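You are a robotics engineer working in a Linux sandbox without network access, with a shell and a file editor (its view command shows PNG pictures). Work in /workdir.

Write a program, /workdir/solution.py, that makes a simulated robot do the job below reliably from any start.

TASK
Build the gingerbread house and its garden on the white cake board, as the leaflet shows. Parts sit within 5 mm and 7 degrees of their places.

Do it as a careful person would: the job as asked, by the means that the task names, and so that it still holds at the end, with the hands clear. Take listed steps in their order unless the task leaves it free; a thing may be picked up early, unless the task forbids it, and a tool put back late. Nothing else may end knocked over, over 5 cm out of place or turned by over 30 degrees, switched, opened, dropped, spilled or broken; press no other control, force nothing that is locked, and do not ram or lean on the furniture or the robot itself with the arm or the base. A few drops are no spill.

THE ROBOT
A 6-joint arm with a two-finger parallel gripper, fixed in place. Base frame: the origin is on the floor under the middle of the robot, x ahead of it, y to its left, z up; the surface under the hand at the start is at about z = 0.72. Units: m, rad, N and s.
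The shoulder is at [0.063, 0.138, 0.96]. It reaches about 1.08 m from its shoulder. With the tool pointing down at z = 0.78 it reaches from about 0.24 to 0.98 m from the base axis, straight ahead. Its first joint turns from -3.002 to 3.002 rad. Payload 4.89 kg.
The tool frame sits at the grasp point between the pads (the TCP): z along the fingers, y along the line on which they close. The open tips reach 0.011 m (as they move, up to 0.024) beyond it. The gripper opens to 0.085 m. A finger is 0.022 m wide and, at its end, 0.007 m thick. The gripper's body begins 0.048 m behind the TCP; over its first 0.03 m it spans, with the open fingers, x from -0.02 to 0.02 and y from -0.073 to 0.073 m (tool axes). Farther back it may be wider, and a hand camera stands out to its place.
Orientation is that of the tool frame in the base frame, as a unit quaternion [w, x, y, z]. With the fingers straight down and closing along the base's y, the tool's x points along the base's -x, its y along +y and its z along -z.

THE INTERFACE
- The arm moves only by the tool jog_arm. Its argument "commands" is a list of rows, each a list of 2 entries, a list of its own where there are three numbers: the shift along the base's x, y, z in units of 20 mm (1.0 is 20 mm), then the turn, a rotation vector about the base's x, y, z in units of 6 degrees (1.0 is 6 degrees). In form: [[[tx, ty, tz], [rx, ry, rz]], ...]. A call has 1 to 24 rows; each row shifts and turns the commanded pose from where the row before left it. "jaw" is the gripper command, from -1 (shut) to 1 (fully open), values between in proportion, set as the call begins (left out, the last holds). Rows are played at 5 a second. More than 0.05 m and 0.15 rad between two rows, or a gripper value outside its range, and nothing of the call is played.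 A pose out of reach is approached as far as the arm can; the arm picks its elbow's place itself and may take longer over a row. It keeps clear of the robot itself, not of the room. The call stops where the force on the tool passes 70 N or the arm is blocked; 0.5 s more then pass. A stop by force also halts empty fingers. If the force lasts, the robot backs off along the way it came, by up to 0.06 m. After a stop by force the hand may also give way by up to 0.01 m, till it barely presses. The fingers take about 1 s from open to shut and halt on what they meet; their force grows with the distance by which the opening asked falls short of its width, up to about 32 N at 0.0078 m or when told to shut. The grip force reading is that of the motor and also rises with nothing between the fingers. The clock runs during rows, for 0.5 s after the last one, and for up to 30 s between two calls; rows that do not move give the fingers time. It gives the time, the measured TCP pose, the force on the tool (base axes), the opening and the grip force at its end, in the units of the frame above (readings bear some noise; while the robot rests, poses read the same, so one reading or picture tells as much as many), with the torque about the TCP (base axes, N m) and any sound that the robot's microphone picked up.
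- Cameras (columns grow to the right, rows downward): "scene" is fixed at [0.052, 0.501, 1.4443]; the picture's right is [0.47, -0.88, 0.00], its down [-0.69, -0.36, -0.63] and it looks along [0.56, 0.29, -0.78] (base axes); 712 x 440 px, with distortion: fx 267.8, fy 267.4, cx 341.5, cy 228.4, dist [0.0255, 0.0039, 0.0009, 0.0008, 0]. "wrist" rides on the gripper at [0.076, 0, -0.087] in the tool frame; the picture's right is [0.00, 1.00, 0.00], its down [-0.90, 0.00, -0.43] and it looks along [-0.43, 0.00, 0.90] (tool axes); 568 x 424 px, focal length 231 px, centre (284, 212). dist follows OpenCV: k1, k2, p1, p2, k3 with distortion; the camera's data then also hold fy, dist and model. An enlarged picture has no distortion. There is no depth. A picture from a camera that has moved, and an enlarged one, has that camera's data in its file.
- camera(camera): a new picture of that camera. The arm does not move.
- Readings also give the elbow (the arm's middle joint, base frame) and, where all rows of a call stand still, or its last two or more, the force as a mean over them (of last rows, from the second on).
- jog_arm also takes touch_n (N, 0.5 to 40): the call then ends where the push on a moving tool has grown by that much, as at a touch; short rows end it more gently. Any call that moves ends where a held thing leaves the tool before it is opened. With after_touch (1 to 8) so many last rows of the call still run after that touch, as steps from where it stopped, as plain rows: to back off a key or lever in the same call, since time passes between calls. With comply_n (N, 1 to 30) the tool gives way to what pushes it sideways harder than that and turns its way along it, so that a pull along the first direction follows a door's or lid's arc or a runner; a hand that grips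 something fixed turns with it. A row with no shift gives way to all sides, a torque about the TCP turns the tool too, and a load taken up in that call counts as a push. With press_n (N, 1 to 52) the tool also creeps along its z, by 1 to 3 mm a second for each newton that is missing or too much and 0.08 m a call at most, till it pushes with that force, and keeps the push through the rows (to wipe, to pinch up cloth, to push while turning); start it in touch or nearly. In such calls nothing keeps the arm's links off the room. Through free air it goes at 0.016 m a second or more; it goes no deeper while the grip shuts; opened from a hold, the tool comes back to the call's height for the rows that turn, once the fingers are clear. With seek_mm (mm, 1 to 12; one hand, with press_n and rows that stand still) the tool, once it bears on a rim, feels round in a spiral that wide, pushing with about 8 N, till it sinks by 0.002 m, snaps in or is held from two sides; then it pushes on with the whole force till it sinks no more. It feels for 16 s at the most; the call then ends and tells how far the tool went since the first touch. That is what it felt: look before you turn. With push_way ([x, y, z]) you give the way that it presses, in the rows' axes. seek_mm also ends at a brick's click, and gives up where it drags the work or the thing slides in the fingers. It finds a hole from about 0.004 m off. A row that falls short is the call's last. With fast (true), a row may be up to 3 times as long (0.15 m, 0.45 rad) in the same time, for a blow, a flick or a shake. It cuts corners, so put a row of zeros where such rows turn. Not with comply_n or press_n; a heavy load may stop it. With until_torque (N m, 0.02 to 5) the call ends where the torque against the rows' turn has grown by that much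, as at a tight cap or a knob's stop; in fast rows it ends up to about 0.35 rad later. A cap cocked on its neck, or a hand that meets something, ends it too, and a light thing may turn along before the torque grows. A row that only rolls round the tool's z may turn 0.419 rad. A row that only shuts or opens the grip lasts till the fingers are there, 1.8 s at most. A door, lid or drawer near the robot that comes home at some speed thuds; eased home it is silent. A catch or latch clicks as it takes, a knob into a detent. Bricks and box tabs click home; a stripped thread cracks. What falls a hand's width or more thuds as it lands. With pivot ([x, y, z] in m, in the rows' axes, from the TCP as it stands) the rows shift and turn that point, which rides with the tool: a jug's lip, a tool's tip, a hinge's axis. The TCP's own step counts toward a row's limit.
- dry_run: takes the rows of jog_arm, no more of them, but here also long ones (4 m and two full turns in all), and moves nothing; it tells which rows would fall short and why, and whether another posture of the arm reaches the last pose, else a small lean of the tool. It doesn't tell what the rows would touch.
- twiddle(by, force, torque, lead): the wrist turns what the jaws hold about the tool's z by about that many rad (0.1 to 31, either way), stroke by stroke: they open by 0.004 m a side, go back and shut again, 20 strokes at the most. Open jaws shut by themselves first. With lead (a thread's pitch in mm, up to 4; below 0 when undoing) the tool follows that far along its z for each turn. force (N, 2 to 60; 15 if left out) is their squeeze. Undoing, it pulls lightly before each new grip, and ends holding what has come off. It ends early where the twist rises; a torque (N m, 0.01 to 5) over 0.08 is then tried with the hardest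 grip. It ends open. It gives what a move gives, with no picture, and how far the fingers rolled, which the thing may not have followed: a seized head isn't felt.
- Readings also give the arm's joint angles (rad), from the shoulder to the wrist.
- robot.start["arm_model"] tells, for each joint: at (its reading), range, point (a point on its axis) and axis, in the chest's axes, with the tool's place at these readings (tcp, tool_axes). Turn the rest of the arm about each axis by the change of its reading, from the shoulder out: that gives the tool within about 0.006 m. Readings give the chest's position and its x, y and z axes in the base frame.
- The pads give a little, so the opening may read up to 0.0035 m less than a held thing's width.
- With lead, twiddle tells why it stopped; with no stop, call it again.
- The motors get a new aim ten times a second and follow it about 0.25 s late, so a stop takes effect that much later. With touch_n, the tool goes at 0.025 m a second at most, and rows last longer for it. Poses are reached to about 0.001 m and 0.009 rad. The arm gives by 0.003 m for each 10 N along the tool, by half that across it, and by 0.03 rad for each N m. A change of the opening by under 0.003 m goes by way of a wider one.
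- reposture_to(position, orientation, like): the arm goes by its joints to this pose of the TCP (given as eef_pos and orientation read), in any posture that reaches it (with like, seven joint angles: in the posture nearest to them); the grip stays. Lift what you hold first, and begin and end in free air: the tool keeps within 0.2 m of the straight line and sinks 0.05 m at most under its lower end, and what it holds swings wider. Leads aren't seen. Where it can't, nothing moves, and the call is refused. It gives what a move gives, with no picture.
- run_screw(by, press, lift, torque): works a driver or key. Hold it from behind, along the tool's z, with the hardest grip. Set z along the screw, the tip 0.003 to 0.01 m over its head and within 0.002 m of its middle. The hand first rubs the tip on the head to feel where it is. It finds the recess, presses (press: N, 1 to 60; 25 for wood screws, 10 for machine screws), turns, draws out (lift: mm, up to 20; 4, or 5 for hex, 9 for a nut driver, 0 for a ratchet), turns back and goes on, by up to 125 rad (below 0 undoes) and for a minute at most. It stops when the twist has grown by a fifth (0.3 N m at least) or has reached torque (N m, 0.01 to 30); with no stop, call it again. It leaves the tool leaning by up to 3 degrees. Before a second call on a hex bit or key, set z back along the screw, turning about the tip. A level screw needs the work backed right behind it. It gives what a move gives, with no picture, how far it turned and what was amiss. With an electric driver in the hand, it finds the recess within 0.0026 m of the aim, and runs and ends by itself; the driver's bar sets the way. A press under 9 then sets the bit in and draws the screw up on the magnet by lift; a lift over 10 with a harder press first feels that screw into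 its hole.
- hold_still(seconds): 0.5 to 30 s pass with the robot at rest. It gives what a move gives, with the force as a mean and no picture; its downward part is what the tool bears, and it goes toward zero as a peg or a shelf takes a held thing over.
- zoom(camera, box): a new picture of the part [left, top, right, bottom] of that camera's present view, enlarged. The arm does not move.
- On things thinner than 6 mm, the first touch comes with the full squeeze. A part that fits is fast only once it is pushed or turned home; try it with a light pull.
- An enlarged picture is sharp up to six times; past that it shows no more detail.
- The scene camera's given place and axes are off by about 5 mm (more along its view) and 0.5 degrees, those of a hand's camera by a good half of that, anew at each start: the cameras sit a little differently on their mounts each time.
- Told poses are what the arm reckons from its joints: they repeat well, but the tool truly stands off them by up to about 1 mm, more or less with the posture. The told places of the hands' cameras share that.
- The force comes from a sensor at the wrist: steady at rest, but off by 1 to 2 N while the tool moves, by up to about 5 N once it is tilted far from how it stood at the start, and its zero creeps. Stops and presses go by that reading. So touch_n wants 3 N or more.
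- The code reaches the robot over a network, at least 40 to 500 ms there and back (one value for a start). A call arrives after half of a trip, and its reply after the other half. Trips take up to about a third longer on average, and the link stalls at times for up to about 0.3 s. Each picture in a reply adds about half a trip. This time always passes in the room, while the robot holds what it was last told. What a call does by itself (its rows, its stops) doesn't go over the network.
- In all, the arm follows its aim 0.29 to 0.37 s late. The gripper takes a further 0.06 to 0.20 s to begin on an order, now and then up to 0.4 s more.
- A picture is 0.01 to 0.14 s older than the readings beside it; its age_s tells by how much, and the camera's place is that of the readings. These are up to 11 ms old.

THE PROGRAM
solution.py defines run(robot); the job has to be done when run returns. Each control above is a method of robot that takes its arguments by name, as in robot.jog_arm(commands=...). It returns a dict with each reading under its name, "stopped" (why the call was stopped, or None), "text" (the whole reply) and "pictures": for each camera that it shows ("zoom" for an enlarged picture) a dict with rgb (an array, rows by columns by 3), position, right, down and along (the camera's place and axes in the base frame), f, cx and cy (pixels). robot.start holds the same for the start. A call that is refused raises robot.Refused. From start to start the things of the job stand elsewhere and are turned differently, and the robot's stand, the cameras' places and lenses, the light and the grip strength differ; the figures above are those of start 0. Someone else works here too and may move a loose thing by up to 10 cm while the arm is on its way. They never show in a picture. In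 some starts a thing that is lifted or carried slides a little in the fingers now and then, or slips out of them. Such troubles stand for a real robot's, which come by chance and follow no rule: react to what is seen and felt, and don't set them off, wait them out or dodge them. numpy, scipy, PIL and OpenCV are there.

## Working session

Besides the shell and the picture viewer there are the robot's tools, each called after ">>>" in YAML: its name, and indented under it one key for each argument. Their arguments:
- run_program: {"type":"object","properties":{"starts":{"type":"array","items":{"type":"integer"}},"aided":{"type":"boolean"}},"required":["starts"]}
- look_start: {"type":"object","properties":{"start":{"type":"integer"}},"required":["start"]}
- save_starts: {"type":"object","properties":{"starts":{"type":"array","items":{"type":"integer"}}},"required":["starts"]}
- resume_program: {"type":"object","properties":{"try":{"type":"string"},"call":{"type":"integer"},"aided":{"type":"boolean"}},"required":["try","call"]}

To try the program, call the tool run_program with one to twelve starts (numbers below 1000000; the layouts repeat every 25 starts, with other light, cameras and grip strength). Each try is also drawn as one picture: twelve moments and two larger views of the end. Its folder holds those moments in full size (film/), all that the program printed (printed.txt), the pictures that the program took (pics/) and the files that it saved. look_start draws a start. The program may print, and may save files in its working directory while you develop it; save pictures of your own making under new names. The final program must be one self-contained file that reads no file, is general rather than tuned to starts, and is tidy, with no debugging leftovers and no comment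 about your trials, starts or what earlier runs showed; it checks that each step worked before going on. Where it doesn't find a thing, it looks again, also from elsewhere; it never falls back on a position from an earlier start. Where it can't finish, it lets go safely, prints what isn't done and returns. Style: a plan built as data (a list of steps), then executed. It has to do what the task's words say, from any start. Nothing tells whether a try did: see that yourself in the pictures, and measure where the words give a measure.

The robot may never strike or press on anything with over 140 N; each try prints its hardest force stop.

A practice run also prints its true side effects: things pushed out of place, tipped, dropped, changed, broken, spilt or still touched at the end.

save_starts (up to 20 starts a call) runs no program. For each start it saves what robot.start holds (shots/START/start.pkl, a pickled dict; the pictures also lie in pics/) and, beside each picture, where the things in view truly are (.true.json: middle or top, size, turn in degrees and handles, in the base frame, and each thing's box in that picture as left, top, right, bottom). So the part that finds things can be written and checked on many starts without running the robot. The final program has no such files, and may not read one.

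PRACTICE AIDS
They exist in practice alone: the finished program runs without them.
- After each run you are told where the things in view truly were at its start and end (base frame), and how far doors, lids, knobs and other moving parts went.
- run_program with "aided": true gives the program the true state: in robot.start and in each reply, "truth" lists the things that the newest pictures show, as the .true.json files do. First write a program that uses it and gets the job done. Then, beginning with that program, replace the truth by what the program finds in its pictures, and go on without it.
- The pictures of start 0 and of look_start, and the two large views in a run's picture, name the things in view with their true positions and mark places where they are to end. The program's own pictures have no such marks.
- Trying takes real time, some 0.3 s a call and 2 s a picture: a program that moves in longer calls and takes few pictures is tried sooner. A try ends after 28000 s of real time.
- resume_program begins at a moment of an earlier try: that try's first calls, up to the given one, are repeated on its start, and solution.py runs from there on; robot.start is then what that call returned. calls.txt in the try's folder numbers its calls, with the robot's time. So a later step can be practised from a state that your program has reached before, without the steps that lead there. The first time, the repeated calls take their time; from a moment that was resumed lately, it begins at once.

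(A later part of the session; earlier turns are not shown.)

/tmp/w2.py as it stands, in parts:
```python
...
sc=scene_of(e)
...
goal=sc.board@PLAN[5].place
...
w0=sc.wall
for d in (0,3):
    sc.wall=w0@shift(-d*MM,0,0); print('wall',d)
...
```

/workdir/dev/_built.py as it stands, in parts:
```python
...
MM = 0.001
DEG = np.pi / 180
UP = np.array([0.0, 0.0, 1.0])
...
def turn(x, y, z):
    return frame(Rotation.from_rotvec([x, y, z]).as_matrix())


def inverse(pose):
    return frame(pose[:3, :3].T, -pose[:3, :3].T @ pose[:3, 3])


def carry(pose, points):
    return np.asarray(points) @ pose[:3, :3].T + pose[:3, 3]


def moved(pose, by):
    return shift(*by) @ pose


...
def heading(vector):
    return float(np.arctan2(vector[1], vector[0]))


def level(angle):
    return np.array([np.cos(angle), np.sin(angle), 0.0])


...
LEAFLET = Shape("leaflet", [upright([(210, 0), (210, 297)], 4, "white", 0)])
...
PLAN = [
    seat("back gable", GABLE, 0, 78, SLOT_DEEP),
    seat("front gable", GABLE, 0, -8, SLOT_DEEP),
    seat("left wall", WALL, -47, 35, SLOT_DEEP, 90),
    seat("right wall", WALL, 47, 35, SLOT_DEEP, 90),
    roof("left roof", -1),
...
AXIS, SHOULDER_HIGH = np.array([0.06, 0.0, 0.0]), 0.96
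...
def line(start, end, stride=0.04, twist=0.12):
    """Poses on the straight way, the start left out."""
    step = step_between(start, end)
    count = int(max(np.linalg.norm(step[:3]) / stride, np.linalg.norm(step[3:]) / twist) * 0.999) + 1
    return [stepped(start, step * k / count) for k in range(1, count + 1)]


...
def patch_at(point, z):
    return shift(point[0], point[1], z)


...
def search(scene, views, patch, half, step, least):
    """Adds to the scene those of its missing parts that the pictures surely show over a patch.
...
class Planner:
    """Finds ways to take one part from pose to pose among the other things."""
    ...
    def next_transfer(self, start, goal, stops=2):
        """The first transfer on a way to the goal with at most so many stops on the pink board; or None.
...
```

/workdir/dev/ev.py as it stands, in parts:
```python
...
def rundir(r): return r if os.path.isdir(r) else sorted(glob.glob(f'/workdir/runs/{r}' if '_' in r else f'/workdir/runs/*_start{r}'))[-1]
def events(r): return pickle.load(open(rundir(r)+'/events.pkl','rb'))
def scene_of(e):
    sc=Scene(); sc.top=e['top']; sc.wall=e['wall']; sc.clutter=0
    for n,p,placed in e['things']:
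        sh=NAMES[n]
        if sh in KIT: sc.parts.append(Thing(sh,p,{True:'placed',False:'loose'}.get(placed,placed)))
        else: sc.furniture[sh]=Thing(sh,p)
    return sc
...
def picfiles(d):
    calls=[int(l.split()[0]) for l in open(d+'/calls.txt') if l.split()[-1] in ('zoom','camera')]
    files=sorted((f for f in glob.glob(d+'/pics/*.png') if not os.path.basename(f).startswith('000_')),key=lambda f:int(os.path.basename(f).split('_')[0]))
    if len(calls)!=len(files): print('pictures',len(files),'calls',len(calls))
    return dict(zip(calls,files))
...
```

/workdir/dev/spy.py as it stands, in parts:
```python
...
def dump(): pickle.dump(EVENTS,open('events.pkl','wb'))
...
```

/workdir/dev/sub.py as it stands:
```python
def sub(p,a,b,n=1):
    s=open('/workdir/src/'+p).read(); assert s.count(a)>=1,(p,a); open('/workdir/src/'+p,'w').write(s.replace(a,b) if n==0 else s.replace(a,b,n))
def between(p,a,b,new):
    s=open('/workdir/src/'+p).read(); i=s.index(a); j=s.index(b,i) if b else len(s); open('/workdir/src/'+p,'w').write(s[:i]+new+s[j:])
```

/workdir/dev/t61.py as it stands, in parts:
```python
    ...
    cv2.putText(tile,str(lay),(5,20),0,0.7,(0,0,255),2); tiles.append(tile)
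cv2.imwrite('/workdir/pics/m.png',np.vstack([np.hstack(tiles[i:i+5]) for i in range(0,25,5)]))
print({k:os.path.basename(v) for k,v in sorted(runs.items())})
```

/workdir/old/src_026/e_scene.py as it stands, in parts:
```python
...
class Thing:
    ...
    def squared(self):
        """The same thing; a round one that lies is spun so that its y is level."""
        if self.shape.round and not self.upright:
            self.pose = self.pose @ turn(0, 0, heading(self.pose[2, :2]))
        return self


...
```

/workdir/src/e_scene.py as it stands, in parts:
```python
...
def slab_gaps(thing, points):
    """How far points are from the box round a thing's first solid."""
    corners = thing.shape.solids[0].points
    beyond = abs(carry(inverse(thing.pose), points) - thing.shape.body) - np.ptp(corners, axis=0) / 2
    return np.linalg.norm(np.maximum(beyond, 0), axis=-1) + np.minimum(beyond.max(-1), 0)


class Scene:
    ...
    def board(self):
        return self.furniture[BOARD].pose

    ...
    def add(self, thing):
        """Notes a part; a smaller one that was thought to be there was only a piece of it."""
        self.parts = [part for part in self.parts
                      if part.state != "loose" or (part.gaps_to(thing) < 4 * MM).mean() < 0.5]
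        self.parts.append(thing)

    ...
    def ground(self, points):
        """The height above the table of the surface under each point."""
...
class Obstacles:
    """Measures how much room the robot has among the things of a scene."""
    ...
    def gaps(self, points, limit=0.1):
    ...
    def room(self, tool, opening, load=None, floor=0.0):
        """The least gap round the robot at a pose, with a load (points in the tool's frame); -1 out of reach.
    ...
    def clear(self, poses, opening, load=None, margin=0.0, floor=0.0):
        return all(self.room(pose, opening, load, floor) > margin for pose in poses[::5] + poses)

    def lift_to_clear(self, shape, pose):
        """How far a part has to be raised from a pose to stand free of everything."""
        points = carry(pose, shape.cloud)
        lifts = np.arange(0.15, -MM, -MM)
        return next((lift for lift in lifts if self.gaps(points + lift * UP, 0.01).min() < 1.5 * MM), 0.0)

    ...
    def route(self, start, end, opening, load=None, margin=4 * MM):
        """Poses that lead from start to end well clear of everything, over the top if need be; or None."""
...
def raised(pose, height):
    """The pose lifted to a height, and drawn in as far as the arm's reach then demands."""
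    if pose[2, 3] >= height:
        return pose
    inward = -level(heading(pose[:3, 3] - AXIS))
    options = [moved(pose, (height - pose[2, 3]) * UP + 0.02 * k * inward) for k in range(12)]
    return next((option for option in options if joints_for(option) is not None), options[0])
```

```bash
cd /workdir/dev; cat > /tmp/e.py <<'E'
from sub import *
sub('e_scene.py','''        """How far a part has to be raised from a pose to stand free of everything."""
        points = carry(pose, shape.cloud)
        lifts = np.arange(0.15, -MM, -MM)
''','''        """How far a part has to be raised from a pose to stand free of everything but the wall."""
        points, lifts = carry(pose, shape.cloud), np.arange(0.15, -MM, -MM)
        points = points[self.wall_gaps(points) > min(1.5 * MM, self.wall_gaps(points).max() - MM)]
''')
E
cat sub.py; sed -n 1,14p ../src/d_arm.py; sed -n 36,140p ../src/d_arm.py
```

```text
def sub(p,a,b,n=1):
    s=open('/workdir/src/'+p).read(); assert s.count(a)>=1,(p,a); open('/workdir/src/'+p,'w').write(s.replace(a,b) if n==0 else s.replace(a,b,n))
def between(p,a,b,new):
    s=open('/workdir/src/'+p).read(); i=s.index(a); j=s.index(b,i) if b else len(s); open('/workdir/src/'+p,'w').write(s[:i]+new+s[j:])


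# ---------------------------------------------------------------- moving

def step_between(start, end):
    """The shift and the turn from one pose to another, in the base's axes."""
    return np.r_[end[:3, 3] - start[:3, 3], Rotation.from_matrix(end[:3, :3] @ start[:3, :3].T).as_rotvec()]


def stepped(pose, step):
    return frame(turn(*step[3:])[:3, :3] @ pose[:3, :3], pose[:3, 3] + step[:3])


def line(start, end, stride=0.04, twist=0.12):
class Arm:
    """The robot, with the pose that it was last told to take (aim) and its last readings."""

    def __init__(self, robot):
        self.robot, self.lens = robot, Lens()
        self.note(robot.start)
        self.aim = self.pose

    def note(self, reply):
        w, x, y, z = reply["orientation"]
        self.pose = frame(Rotation.from_quat([x, y, z, w]).as_matrix(), reply["eef_pos"])
        self.opening, self.squeeze, self.reply = reply["opening"], reply["finger_force"], reply
        self.force, self.stopped = np.array(reply.get("mean force", reply["contact_force"])), reply["stopped"]
        self.crash = "crash" in reply["text"]

    def follow(self, poses, **options):
        """Goes through the poses; returns why it stopped short, or None."""
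        for first in range(0, len(poses), 24):
            way = [self.aim] + poses[first:first + 24]
            steps = [step_between(a, b) for a, b in zip(way, way[1:])]
            rows = [[(step[:3] / 0.02).tolist(), (step[3:] / (6 * DEG)).tolist()] for step in steps]
            self.note(self.robot.jog_arm(commands=rows, **options))
            if self.stopped:
                self.aim = self.nearest_on(way) if "row's line" in self.stopped else self.pose
                return self.stopped
            self.aim = way[-1]
        return None

    def nearest_on(self, way):
        poses = [pose for a, b in zip(way, way[1:]) for pose in [a] + line(a, b, 0.1 * MM)]
        return min(poses, key=lambda pose: np.linalg.norm(pose[:3, 3] - self.pose[:3, 3]))

    def go(self, pose, stride=0.04, twist=0.12, **options):
        return self.follow(line(self.aim, pose, stride, twist), **options)

    def trim(self):
        """At rest in free air: takes up some of the gap between the aim and the measured pose; all, if it is wide."""
        gap = step_between(self.aim, self.pose)
        self.aim = stepped(self.aim, gap * (1 if np.linalg.norm(gap / slack_of(3, 1.5)) > 1 else 0.3))

    def grip(self, opening):
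        self.follow([self.aim], jaw=jaw_for(opening))

    def ready(self, opening):
        """Opens the empty fingers from fully shut: only then do they go on to an asked opening without scatter."""
        self.grip(0)
        self.grip(opening)

    def picture(self, points=None, margin=1.15):
        """A picture, enlarged so that it just holds those points."""
        if points is None:
            picture = self.robot.camera(camera="wrist")["pictures"]["wrist"]
        else:
            seen = carry(inverse(self.pose @ self.lens.mount @ self.lens.seat), points)
            pixels = np.clip(WIDE_SIZE / 2 + WIDE_FOCAL * seen[:, :2] / np.maximum(seen[:, 2:], 0.01), 0, WIDE_SIZE)
            half = WIDE_SIZE / 2 * np.clip((np.ptp(pixels, axis=0) / WIDE_SIZE).max() * margin, 1 / 6, 0.999)
            middle = np.clip((pixels.min(0) + pixels.max(0)) / 2, half + 0.01, WIDE_SIZE - half - 0.01)
            box = np.r_[middle - half, middle + half].tolist()
            picture = self.robot.zoom(camera="wrist", box=box)["pictures"]["zoom"]
        view = View(picture, self.lens, self.opening)
        self.lens.note_mount(inverse(self.pose) @ view.told)
        self.pose = view.tool
        return view


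def jaw_for(opening):
    return float(np.clip(2 * opening / FULL_OPENING - 1, -1, 1))


def looking(target, distance, bearing, dip):
    """The tool's pose at which the camera looks at a point, along that bearing and so far below the horizon."""
    along = np.cos(dip) * level(bearing) - np.sin(dip) * UP
    right = level(bearing + np.pi / 2)
    return frame(np.column_stack([right, np.cross(along, right), along]), target - distance * along) @ inverse(CAMERA)
```

```bash
cd /workdir/runs; for f in 02[6-9]_*/log.txt 03*/log.txt; do awk -v f=$f '/^STEP/{s=$0} /TROUBLE.*(under the hand|where it had been|had been moved)/{print f, s, "|", $0} /search_round/{ if (s!="") print "      ", $0}' $f; done 2>/dev/null | cut -c1-190 | head -90
```

```text
          search_round c261 [468.0, 534.0, 757.0] 0.13 found [] leads 0
026_start550/log.txt STEP left wall c250 t448 real 672 |    TROUBLE Trouble its part was not where it had been
          search_round c293 [470.0, 533.0, 794.0] 0.13 found [] leads 0
          search_round c160 [331.0, 661.0, 760.0] 0.13 found [] leads 1
          search_round c164 [353.0, 685.0, 733.0] 0.08 found [('wall', [353.0, 683.0, 738.0])] leads 0
026_start553/log.txt STEP left wall c149 t288 real 429 |    TROUBLE Trouble its part was not where it had been
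          search_round c287 [685.0, 296.0, 742.0] 0.13 found [('lollipop', [680.0, 292.0, 740.0])] leads 0
026_start554/log.txt STEP left lollipop c276 t571 real 758 |    TROUBLE Trouble its part was not where it had been
026_start554/log.txt STEP right tree foot c422 t840 real 1156 |    TROUBLE Trouble the cake board was not where it had been
          search_round c454 [592.0, 436.0, 761.0] 0.13 found [] leads 0
026_start554/log.txt STEP right tree foot c443 t876 real 1211 |    TROUBLE Trouble its part was not where it had been
026_start559/log.txt STEP left wall c349 t661 real 984 |    TROUBLE Trouble its part was not under the hand
026_start559/log.txt STEP left wall c356 t674 real 1003 |    TROUBLE Trouble its part was not under the hand
026_start559/log.txt STEP left wall c363 t689 real 1016 |    TROUBLE Trouble its part was not under the hand
026_start559/log.txt STEP left wall c370 t703 real 1029 |    TROUBLE Trouble its part was not under the hand
          search_round c324 [298.0, 647.0, 762.0] 0.13 found [] leads 1
          search_round c328 [311.0, 696.0, 734.0] 0.08 found [('tree foot', [308.0, 693.0, 738.0])] leads 0
027_start576/log.txt STEP left tree foot c313 t483 real 651 |    TROUBLE Trouble its part was not where it had been
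          search_round c340 [354.0, 699.0, 762.0] 0.13 found [] leads 2
          search_round c344 [356.0, 688.0, 762.0] 0.08 found [] leads 2
027_start576/log.txt STEP left tree foot c328 t504 real 676 |    TROUBLE Trouble its part was not where it had been
          search_round c350 [334.0, 549.0, 758.0] 0.13 found [('tree foot', [355.0, 688.0, 763.0])] leads 0
          search_round c184 [743.0, 446.0, 788.0] 0.13 found [('tree tip', [742.0, 446.0, 767.0])] leads 0
          search_round c358 [457.0, 485.0, 742.0] 0.12 found [] leads 0
027_start578/log.txt STEP orange gumdrop c348 t749 real 872 |    TROUBLE Trouble its part was not where it had been
          search_round c368 [460.0, 484.0, 744.0] 0.12 found [] leads 0
027_start578/log.txt STEP purple gumdrop c374 t804 real 916 |    TROUBLE Trouble the cake board had been moved
          search_round c509 [447.0, 540.0, 844.0] 0.13 found [] leads 0
          search_round c515 [533.0, 406.0, 746.0] 0.13 found [] leads 0
          search_round c521 [532.0, 405.0, 746.0] 0.13 found [] leads 0
          search_round c527 [532.0, 405.0, 746.0] 0.13 found [] leads 0
          search_round c533 [532.0, 405.0, 746.0] 0.13 found [] leads 0
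          search_round c539 [532.0, 406.0, 746.0] 0.13 found [] leads 0
          search_round c545 [533.0, 405.0, 746.0] 0.13 found [] leads 0
          search_round c551 [533.0, 406.0, 746.0] 0.13 found [] leads 0
          search_round c557 [532.0, 405.0, 746.0] 0.13 found [] leads 0
          search_round c563 [532.0, 405.0, 746.0] 0.13 found [] leads 0
          search_round c246 [449.0, 607.0, 786.0] 0.13 found [] leads 0
028_start608/log.txt STEP right roof c176 t330 real 506 |    TROUBLE Trouble its part was not under the hand
          search_round c194 [761.0, 303.0, 726.0] 0.15 found [('roof', [727.0, 362.0, 727.0])] leads 0
028_start608/log.txt STEP right roof c186 t351 real 533 |    TROUBLE Trouble its part was not where it had been
          search_round c623 [777.0, 420.0, 757.0] 0.13 found [] leads 1
          search_round c627 [768.0, 425.0, 758.0] 0.08 found [('tree tip', [766.0, 423.0, 766.0])] leads 0
028_start608/log.txt STEP right tree tip c613 t1186 real 1559 |    TROUBLE Trouble its part was not where it had been
028_start609/log.txt STEP left roof c148 t333 real 494 |    TROUBLE Trouble its part was not under the hand
          search_round c161 [644.0, 147.0, 730.0] 0.15 found [('roof', [610.0, 225.0, 731.0])] leads 0
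028_start609/log.txt STEP left roof c154 t348 real 512 |    TROUBLE Trouble its part was not where it had been
          search_round c280 [578.0, 193.0, 741.0] 0.13 found [('lollipop', [567.0, 202.0, 739.0])] leads 0
028_start609/log.txt STEP right lollipop c269 t611 real 811 |    TROUBLE Trouble its part was not where it had been
          search_round c692 [814.0, 411.0, 728.0] 0.12 found [('yellow gumdrop', [812.0, 410.0, 729.0])] leads 0
          search_round c268 [435.0, 600.0, 785.0] 0.13 found [('lollipop', [482.0, 653.0, 731.0])] leads 0
          search_round c923 [107.0, 517.0, 750.0] 0.13 found [('fence', [112.0, 511.0, 751.0])] leads 0
028_start619/log.txt STEP right fence c911 t1655 real 2285 |    TROUBLE Trouble its part was not where it had been
028_start622/log.txt STEP left roof c154 t285 real 453 |    TROUBLE Trouble its part was not under the hand
          search_round c167 [664.0, 155.0, 731.0] 0.15 found [('roof', [579.0, 170.0, 731.0])] leads 0
028_start622/log.txt STEP left roof c160 t297 real 470 |    TROUBLE Trouble its part was not where it had been
          search_round c470 [800.0, 387.0, 799.0] 0.13 found [('tree tip', [801.0, 386.0, 766.0])] leads 0
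          search_round c499 [601.0, 281.0, 742.0] 0.12 found [] leads 0
031_start628/log.txt STEP red gumdrop c493 t1002 real 1255 |    TROUBLE Trouble its part was not where it had been
          search_round c335 [711.0, 66.0, 741.0] 0.13 found [('lollipop', [702.0, 69.0, 741.0])] leads 0
031_start630/log.txt STEP right lollipop c324 t664 real 832 |    TROUBLE Trouble its part was not where it had been
          search_round c489 [929.0, 100.0, 730.0] 0.12 found [] leads 0
031_start630/log.txt STEP red gumdrop c483 t992 real 1222 |    TROUBLE Trouble its part was not where it had been
          search_round c532 [848.0, -27.0, 730.0] 0.12 found [('red gumdrop', [723.0, -83.0, 730.0]), ('orange gumdrop', [768.0, -14.0, 729.0])] leads 0
031_start630/log.txt STEP orange gumdrop c525 t1063 real 1299 |    TROUBLE Trouble its part was not where it had been
031_start631/log.txt STEP left roof c158 t308 real 404 |    TROUBLE Trouble its part was not under the hand
          search_round c171 [712.0, 108.0, 731.0] 0.15 found [('roof', [760.0, 157.0, 732.0])] leads 0
031_start631/log.txt STEP left roof c164 t320 real 419 |    TROUBLE Trouble its part was not where it had been
          search_round c281 [570.0, 461.0, 763.0] 0.13 found [('lollipop', [566.0, 452.0, 740.0])] leads 0
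          search_round c419 [657.0, 207.0, 739.0] 0.12 found [] leads 0
031_start632/log.txt STEP red gumdrop c413 t816 real 961 |    TROUBLE Trouble its part was not where it had been
031_start632/log.txt STEP yellow gumdrop c419 t826 real 969 |    TROUBLE Trouble its part was not under the hand
          search_round c436 [422.0, 309.0, 730.0] 0.12 found [] leads 2
          search_round c440 [401.0, 361.0, 730.0] 0.08 found [] leads 2
031_start632/log.txt STEP yellow gumdrop c429 t846 real 989 |    TROUBLE Trouble its part was not where it had been
          search_round c450 [525.0, 193.0, 730.0] 0.12 found [('orange gumdrop', [526.0, 192.0, 730.0])] leads 0
031_start632/log.txt STEP orange gumdrop c440 t865 real 1007 |    TROUBLE Trouble its part was not where it had been
          search_round c460 [526.0, 192.0, 730.0] 0.12 found [('orange gumdrop', [526.0, 193.0, 730.0])] leads 0
031_start632/log.txt STEP orange gumdrop c450 t883 real 1026 |    TROUBLE Trouble its part was not where it had been
          search_round c470 [526.0, 193.0, 730.0] 0.12 found [] leads 1
          search_round c474 [526.0, 193.0, 730.0] 0.08 found [] leads 1
031_start632/log.txt STEP orange gumdrop c460 t901 real 1043 |    TROUBLE Trouble its part was not where it had been
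          search_round c529 [602.0, 545.0, 883.0] 0.12 found [] leads 0
          search_round c535 [457.0, 579.0, 743.0] 0.12 found [] leads 0
          search_round c541 [457.0, 580.0, 743.0] 0.12 found [] leads 0
          search_round c547 [457.0, 579.0, 743.0] 0.12 found [] leads 0
          search_round c613 [860.0, 117.0, 730.0] 0.12 found [('purple gumdrop', [859.0, 117.0, 730.0])] leads 0
031_start633/log.txt STEP purple gumdrop c603 t1209 real 1396 |    TROUBLE Trouble its part was not where it had been
          search_round c623 [859.0, 117.0, 730.0] 0.12 found [] leads 1
          search_round c627 [859.0, 116.0, 729.0] 0.08 found [] leads 1
```

```bash
cd /workdir/dev; cat > /tmp/e.py <<'E'
from sub import *
between('e_scene.py','    def lift_to_clear(','    def route(','''    def lift_to_clear(self, shape, pose):
        """How far a part has to be raised from a pose to stand free of all that it can rise above."""
        points, lifts = carry(pose, shape.cloud), np.arange(0.15, -MM, -MM)
        points = points[self.gaps(points + lifts[0] * UP, 0.01) >= 1.5 * MM]
        return next((lift for lift in lifts if (self.gaps(points + lift * UP, 0.01) < 1.5 * MM).any()), 0.0)

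    def climb(self, pose, height, opening, load, margin):
        """A pose at that height with a free, straight way to this one: right above it, else a little aside; or None."""
        least, slant = min(self.room(pose, opening, load) - 2 * MM, margin), max(height - pose[2, 3], 0) / 4
        asides = [slant * level(heading(-pose[:3, 2]) + k * 45 * DEG) for k in (0, 1, -1, 2, -2, 3, -3, 4) if slant]
        tops = (raised(moved(pose, by), height) for by in [np.zeros(3)] + asides)
        if height > self.scene.top + 0.25:      # what is near up here, as the wall, is not left by going higher
            tops = sorted(tops, key=lambda top: self.room(top, opening, load) < 4 * margin)
        return next((top for top in tops if self.clear(line(pose, top, 0.01), opening, load, least)), None)

''')
E
PYTHONPATH=.:$PYTHONPATH python3 /tmp/e.py; sed -i 's/for d in (0,3)/for d in (0,5,12)/' /tmp/w2.py; PYTHONPATH=.:$PYTHONPATH python3 /tmp/w2.py
cat > moved.py <<'E'
"""moved.py SEED N regex : planner against parts that were moved at random"""
from ev import *
import re
seed,N,pat=int(sys.argv[1]),int(sys.argv[2]),sys.argv[3]
rng=np.random.default_rng(seed); cases=[]; seen=set()
for d in sorted(glob.glob('/workdir/runs/03[124]_start*')+glob.glob('/workdir/runs/028_start*'))[::-1]:
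    L=int(d.split('start')[1])%25
    if L in seen or not os.path.exists(d+'/events.pkl'): continue
    seen.add(L); first={}
    for e in events(d):
        if e['kind']=='attempt' and re.search(pat,e['step']): first.setdefault(e['step'],e)
    cases+=[(d,e) for e in first.values()]
print(len(seen),'layouts',len(cases),'cases')
steps={s.name:s for s in PLAN}; out=[]
def sample(sc,th):
    ob=Obstacles(sc,th); cloud=th.shape.cloud
    for _ in range(400):
        by=level(rng.uniform(0,7))*rng.uniform(0.04,0.1)
        pose=moved(th.pose,by)
        if th.upright: pose=patch_at(pose[:3,3],0)@turn(0,0,heading(pose[:3,0]))
        pts=carry(pose,cloud); g=sc.ground(pts)
        if np.ptp(g)>0 or g[0]>0.01: continue
        pose=moved(pose,(sc.top+g[0]-pts[:,2].min())*UP); pts=carry(pose,cloud)
        gap=ob.gaps(pts[pts[:,2]>sc.top+g[0]+4*MM],0.05)
        w=-carry(inverse(sc.wall),pts)[:,0].max() if sc.wall is not None else 1
        tg=ob.tree.query(pts)[0].min(); lf=slab_gaps(sc.furniture[LEAFLET],pts).min()
        if w<1*MM or tg<3*MM or lf<4*MM or carry(inverse(sc.table),pts)[:,1].min()<-0.19: continue
        if min(w,tg,lf)<0.015 or rng.random()<0.08: return pose,(w,tg,lf)
    return None,None
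for k in range(N):
    d,e=cases[rng.integers(len(cases))]; sc=scene_of(e); st=steps[e['step']]
    loose=sorted(sc.loose(st.shape),key=lambda p:np.linalg.norm(p.middle-AXIS))
    if not loose: continue
    th=loose[0]; pose,g=sample(sc,th)
    if pose is None: continue
    th.pose=squared(st.shape,pose); t=time.process_time(); goal=sc.board@st.place
    tr=Planner(sc,th).next_transfer(th.pose,goal)
    print(k,d[-12:],st.name,'gaps wall/things/leaflet',np.round(np.array(g)*1e3).tolist(),'r %.2f'%np.linalg.norm((th.middle-AXIS)[:2]),'NONE' if tr is None else 'cost %.1f%s'%(tr.cost,' PARK'*bool(np.linalg.norm(tr.goal[:3,3]-goal[:3,3])>MM)),'%.0fs'%(time.process_time()-t),flush=True)
    if tr is None: out.append((d,e,st.name,sc.parts.index(th),th.pose)); pickle.dump(out,open(f'/tmp/none{seed}.pkl','wb'))
E
(PYTHONPATH=.:$PYTHONPATH OMP_NUM_THREADS=1 timeout 500 python3 moved.py 1 100 roof > /tmp/m1.txt 2>&1 & PYTHONPATH=.:$PYTHONPATH OMP_NUM_THREADS=1 timeout 500 python3 moved.py 2 100 'chimney|lollipop|gumdrop' > /tmp/m2.txt 2>&1; wait); wc -l /tmp/m1.txt /tmp/m2.txt; grep -h -E "NONE|Error|layouts|PARK" /tmp/m1.txt /tmp/m2.txt
```

```text
wall 0
  passable True 0.4s cost 0.90 lean 20 rooms [-2.2  9.7] carry True come True
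  passable True 0.4s cost 0.87 lean 20 rooms [-2.7  9.7] carry True come True
0.8749415310940895 3.5213029384613037
wall 5
  passable True 0.4s cost 0.90 lean 20 rooms [-7.2  9.7] carry True come True
  passable True 0.4s cost 0.87 lean 20 rooms [-7.7  9.7] carry True come True
0.8749415310940895 3.5678491592407227
wall 12
  passable True 0.4s cost 0.90 lean 20 rooms [-14.2   9.7] carry True come True
  passable True 0.4s cost 0.87 lean 20 rooms [-14.7   9.7] carry True come True
0.8749415310940895 3.396531581878662
  101 /tmp/m1.txt
  101 /tmp/m2.txt
  202 total
25 layouts 50 cases
25 layouts 174 cases
5 032_start654 right lollipop gaps wall/things/leaflet [58.0, 158.0, 352.0] r 0.78 cost 2.4 PARK 2s
14 034_start677 yellow gumdrop gaps wall/things/leaflet [371.0, 44.0, 325.0] r 0.45 cost 3.3 PARK 19s
20 034_start694 red gumdrop gaps wall/things/leaflet [331.0, 69.0, 12.0] r 0.74 cost 3.2 PARK 31s
38 034_start680 right lollipop gaps wall/things/leaflet [123.0, 10.0, 392.0] r 0.71 cost 3.5 PARK 17s
42 031_start647 right lollipop gaps wall/things/leaflet [472.0, 71.0, 8.0] r 0.67 cost 2.5 PARK 5s
48 032_start666 right lollipop gaps wall/things/leaflet [364.0, 64.0, 9.0] r 0.73 cost 2.7 PARK 3s
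53 034_start687 left lollipop gaps wall/things/leaflet [220.0, 62.0, 369.0] r 0.61 cost 2.4 PARK 3s
58 034_start687 left lollipop gaps wall/things/leaflet [300.0, 70.0, 340.0] r 0.54 cost 2.4 PARK 3s
60 031_start636 right lollipop gaps wall/things/leaflet [188.0, 7.0, 212.0] r 0.86 cost 2.4 PARK 3s
68 031_start636 left lollipop gaps wall/things/leaflet [184.0, 67.0, 326.0] r 0.71 cost 2.4 PARK 4s
70 034_start687 left lollipop gaps wall/things/leaflet [220.0, 105.0, 402.0] r 0.57 cost 2.4 PARK 2s
77 031_start636 left lollipop gaps wall/things/leaflet [113.0, 120.0, 371.0] r 0.75 cost 2.4 PARK 3s
78 034_start680 right lollipop gaps wall/things/leaflet [99.0, 13.0, 401.0] r 0.74 cost 2.4 PARK 3s
83 034_start695 left lollipop gaps wall/things/leaflet [92.0, 85.0, 328.0] r 0.86 cost 2.4 PARK 3s
84 034_start676 orange gumdrop gaps wall/things/leaflet [403.0, 56.0, 297.0] r 0.57 cost 3.0 PARK 6s
92 031_start634 yellow gumdrop gaps wall/things/leaflet [395.0, 95.0, 10.0] r 0.78 NONE 5s
97 032_start663 purple gumdrop gaps wall/things/leaflet [11.0, 162.0, 454.0] r 0.96 cost 2.5 PARK 4s
```

View /workdir/pics/ends0.png

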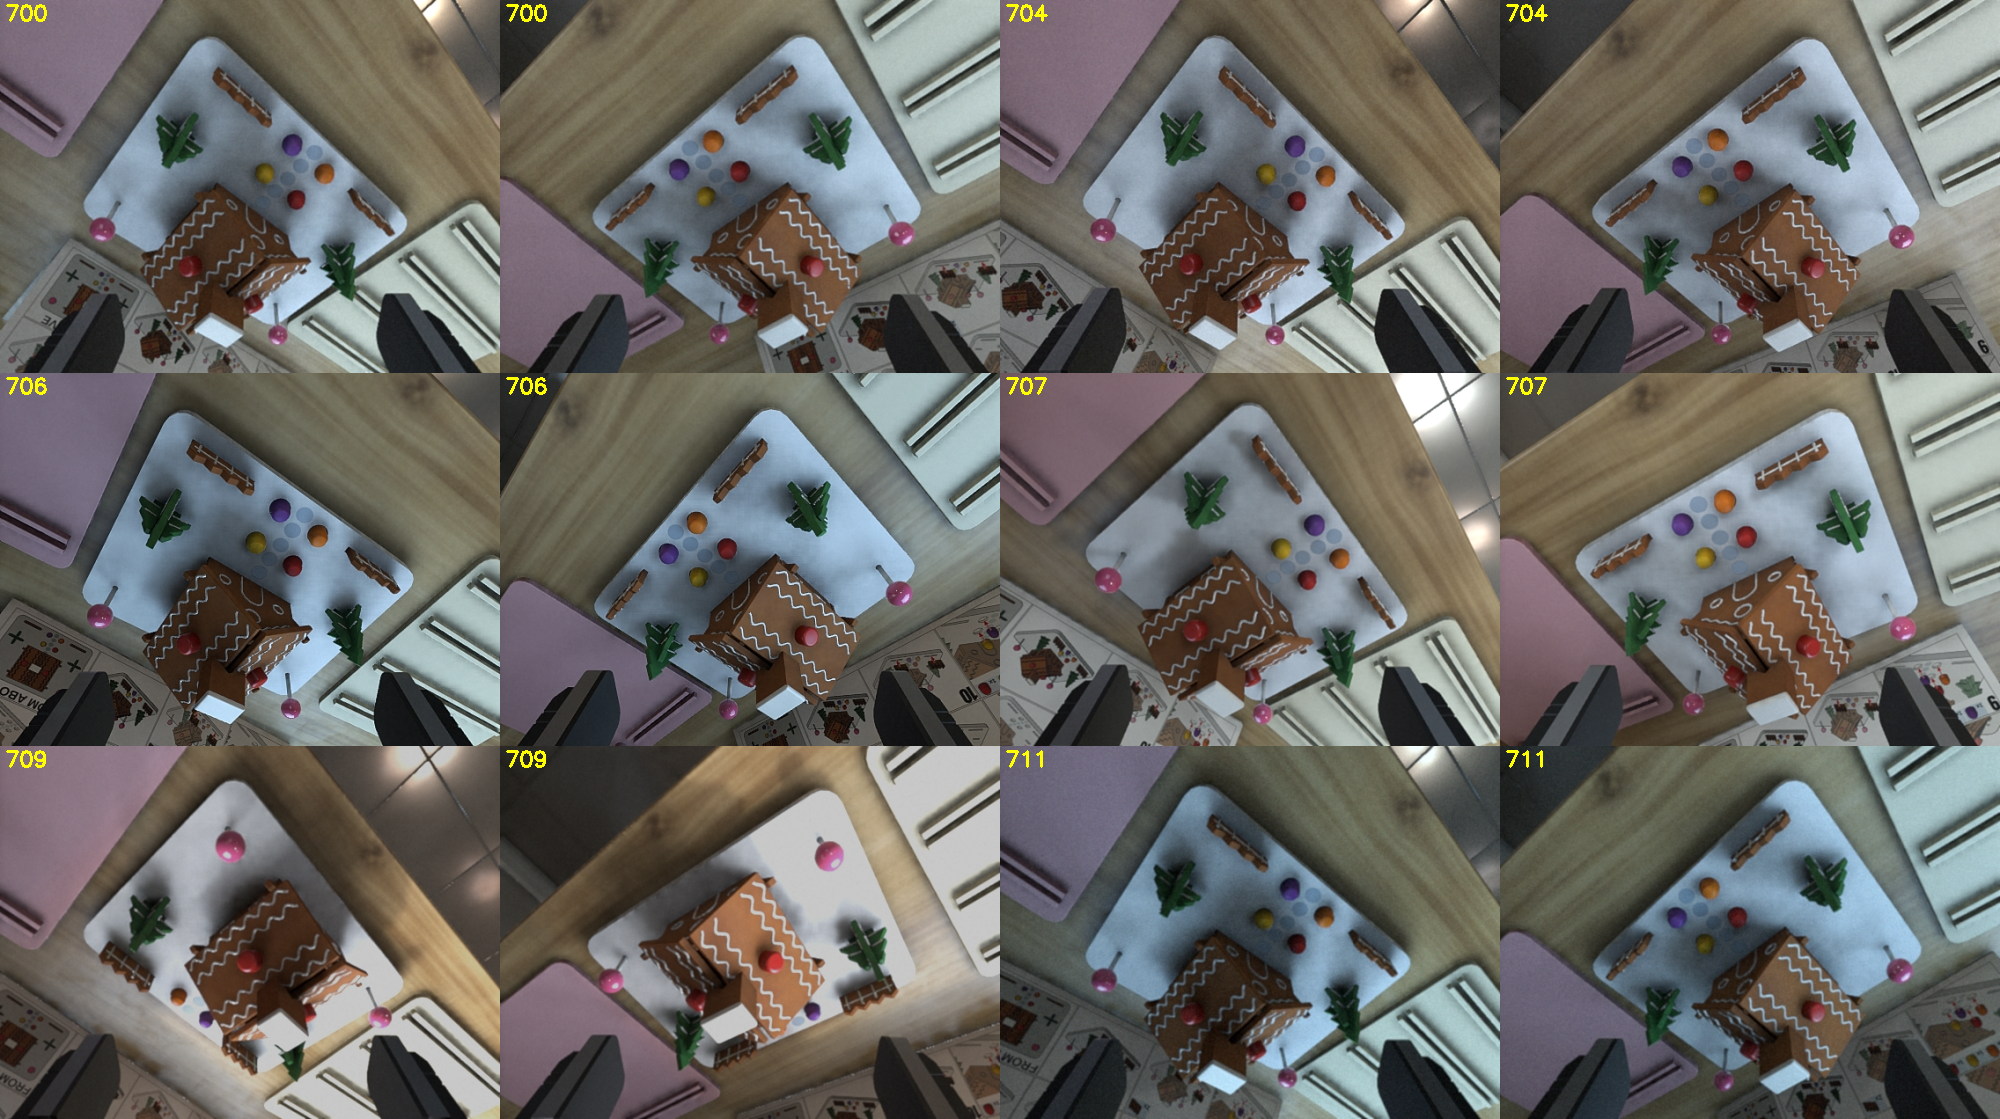

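View /workdir/pics/ends1.png

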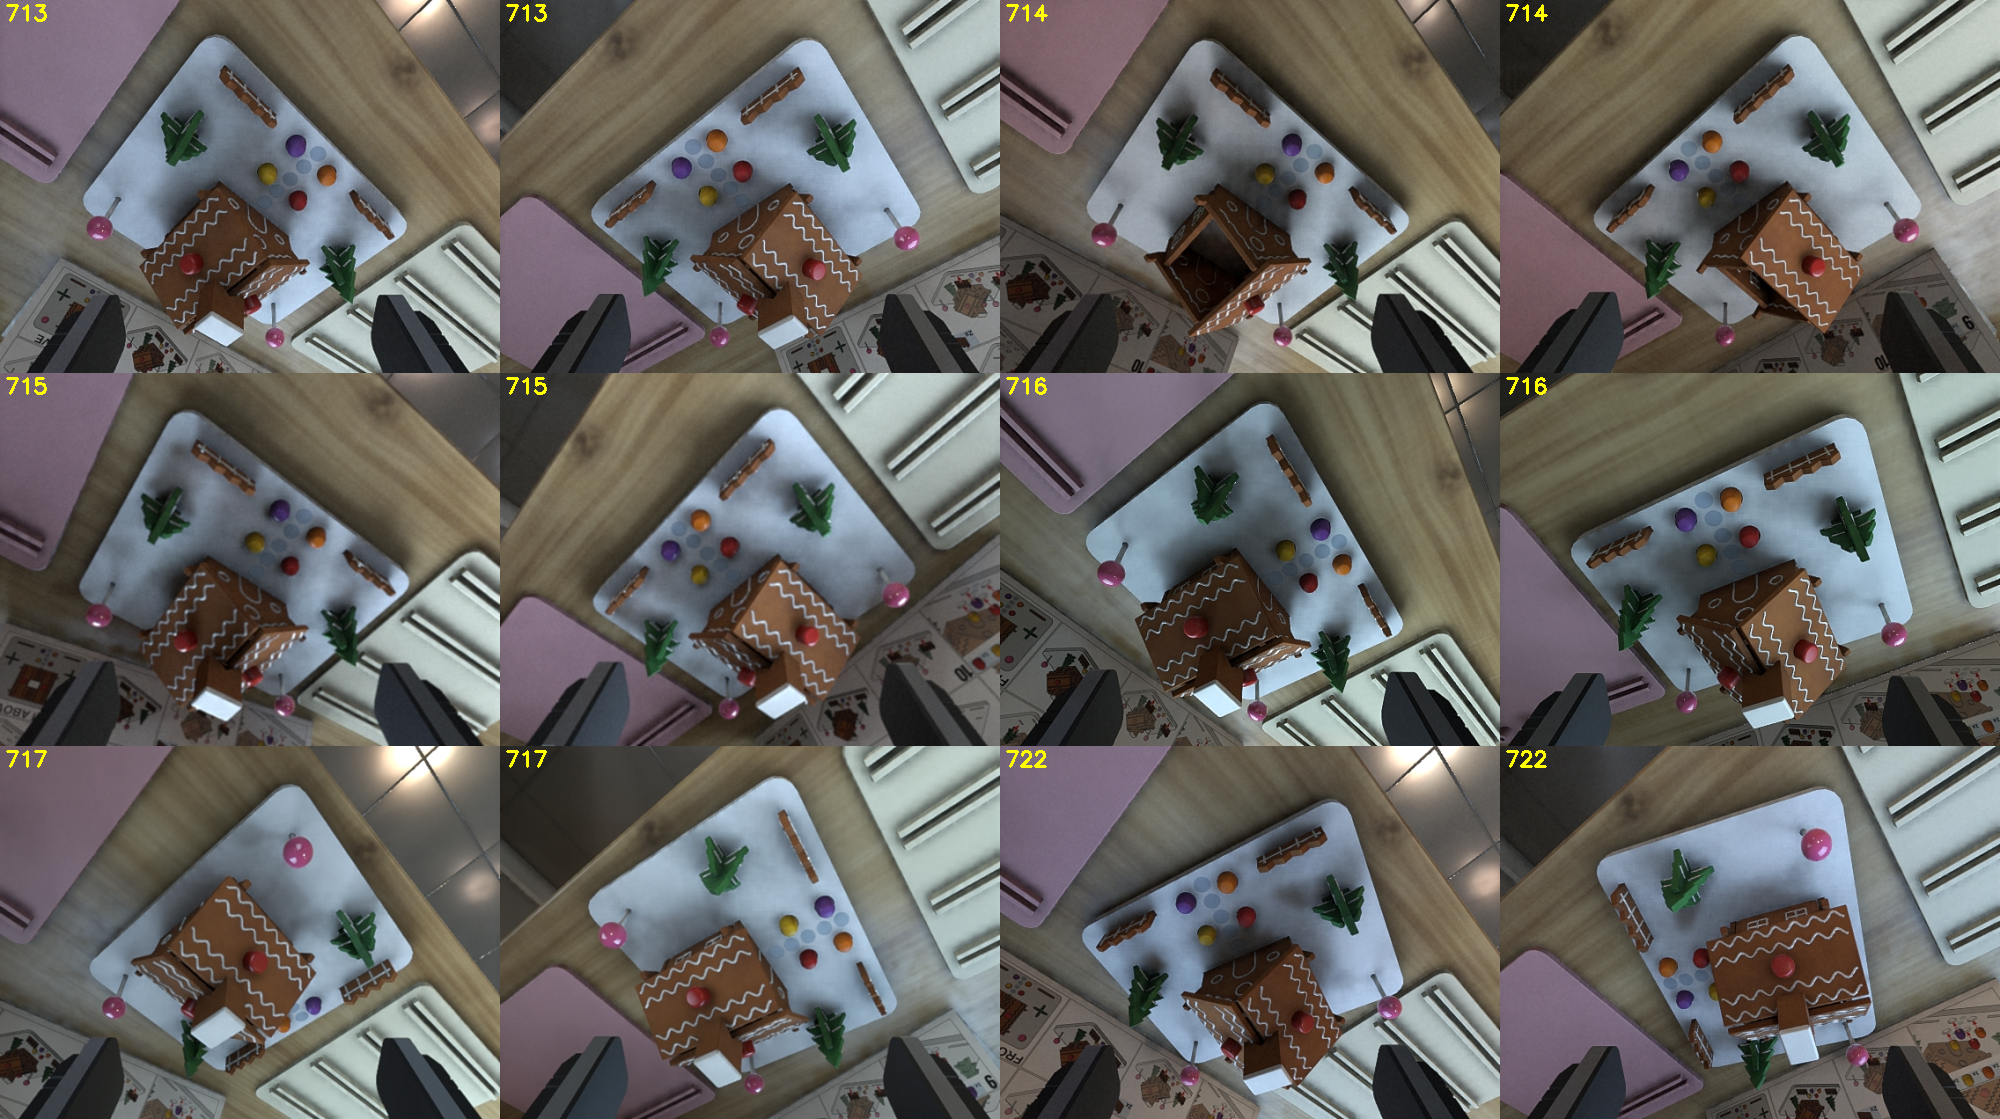

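```bash
cd /workdir; cat > dev/strip.py <<'E'
"""strip.py RUNDIR first last [width] : the pictures of those calls"""
import cv2,numpy as np,sys,glob,os
d,a,b=sys.argv[1],int(sys.argv[2]),int(sys.argv[3]); W=int(sys.argv[4]) if len(sys.argv)>4 else 330
d='/workdir/runs/'+d
calls=[(int(l.split()[0]),l.split()[1]) for l in open(d+'/calls.txt') if l.split()[-1] in ('zoom','camera')]
files=sorted((f for f in glob.glob(d+'/pics/*.png') if not os.path.basename(f).startswith('000_')),key=lambda f:int(os.path.basename(f).split('_')[0]))
ims=[]
for (c,t),f in zip(calls,files):
    if a<=c<=b:
        im=cv2.imread(f); im=np.clip(im*np.clip(150/np.percentile(im.mean(2),75),1,2.5),0,255).astype(np.uint8)
        im=cv2.resize(im,(W,W*3//4),interpolation=cv2.INTER_AREA); cv2.putText(im,f'c{c} {t}s',(4,16),0,0.5,(0,255,255),1); ims.append(im)
n=max(1980//W,1)
while len(ims)%n: ims.append(ims[0]*0)
cv2.imwrite('/workdir/pics/m.png',np.vstack([np.hstack(ims[i:i+n]) for i in range(0,len(ims),n)]))
E
python3 dev/strip.py 036_start704 215 345
```

```text
(no output)
```

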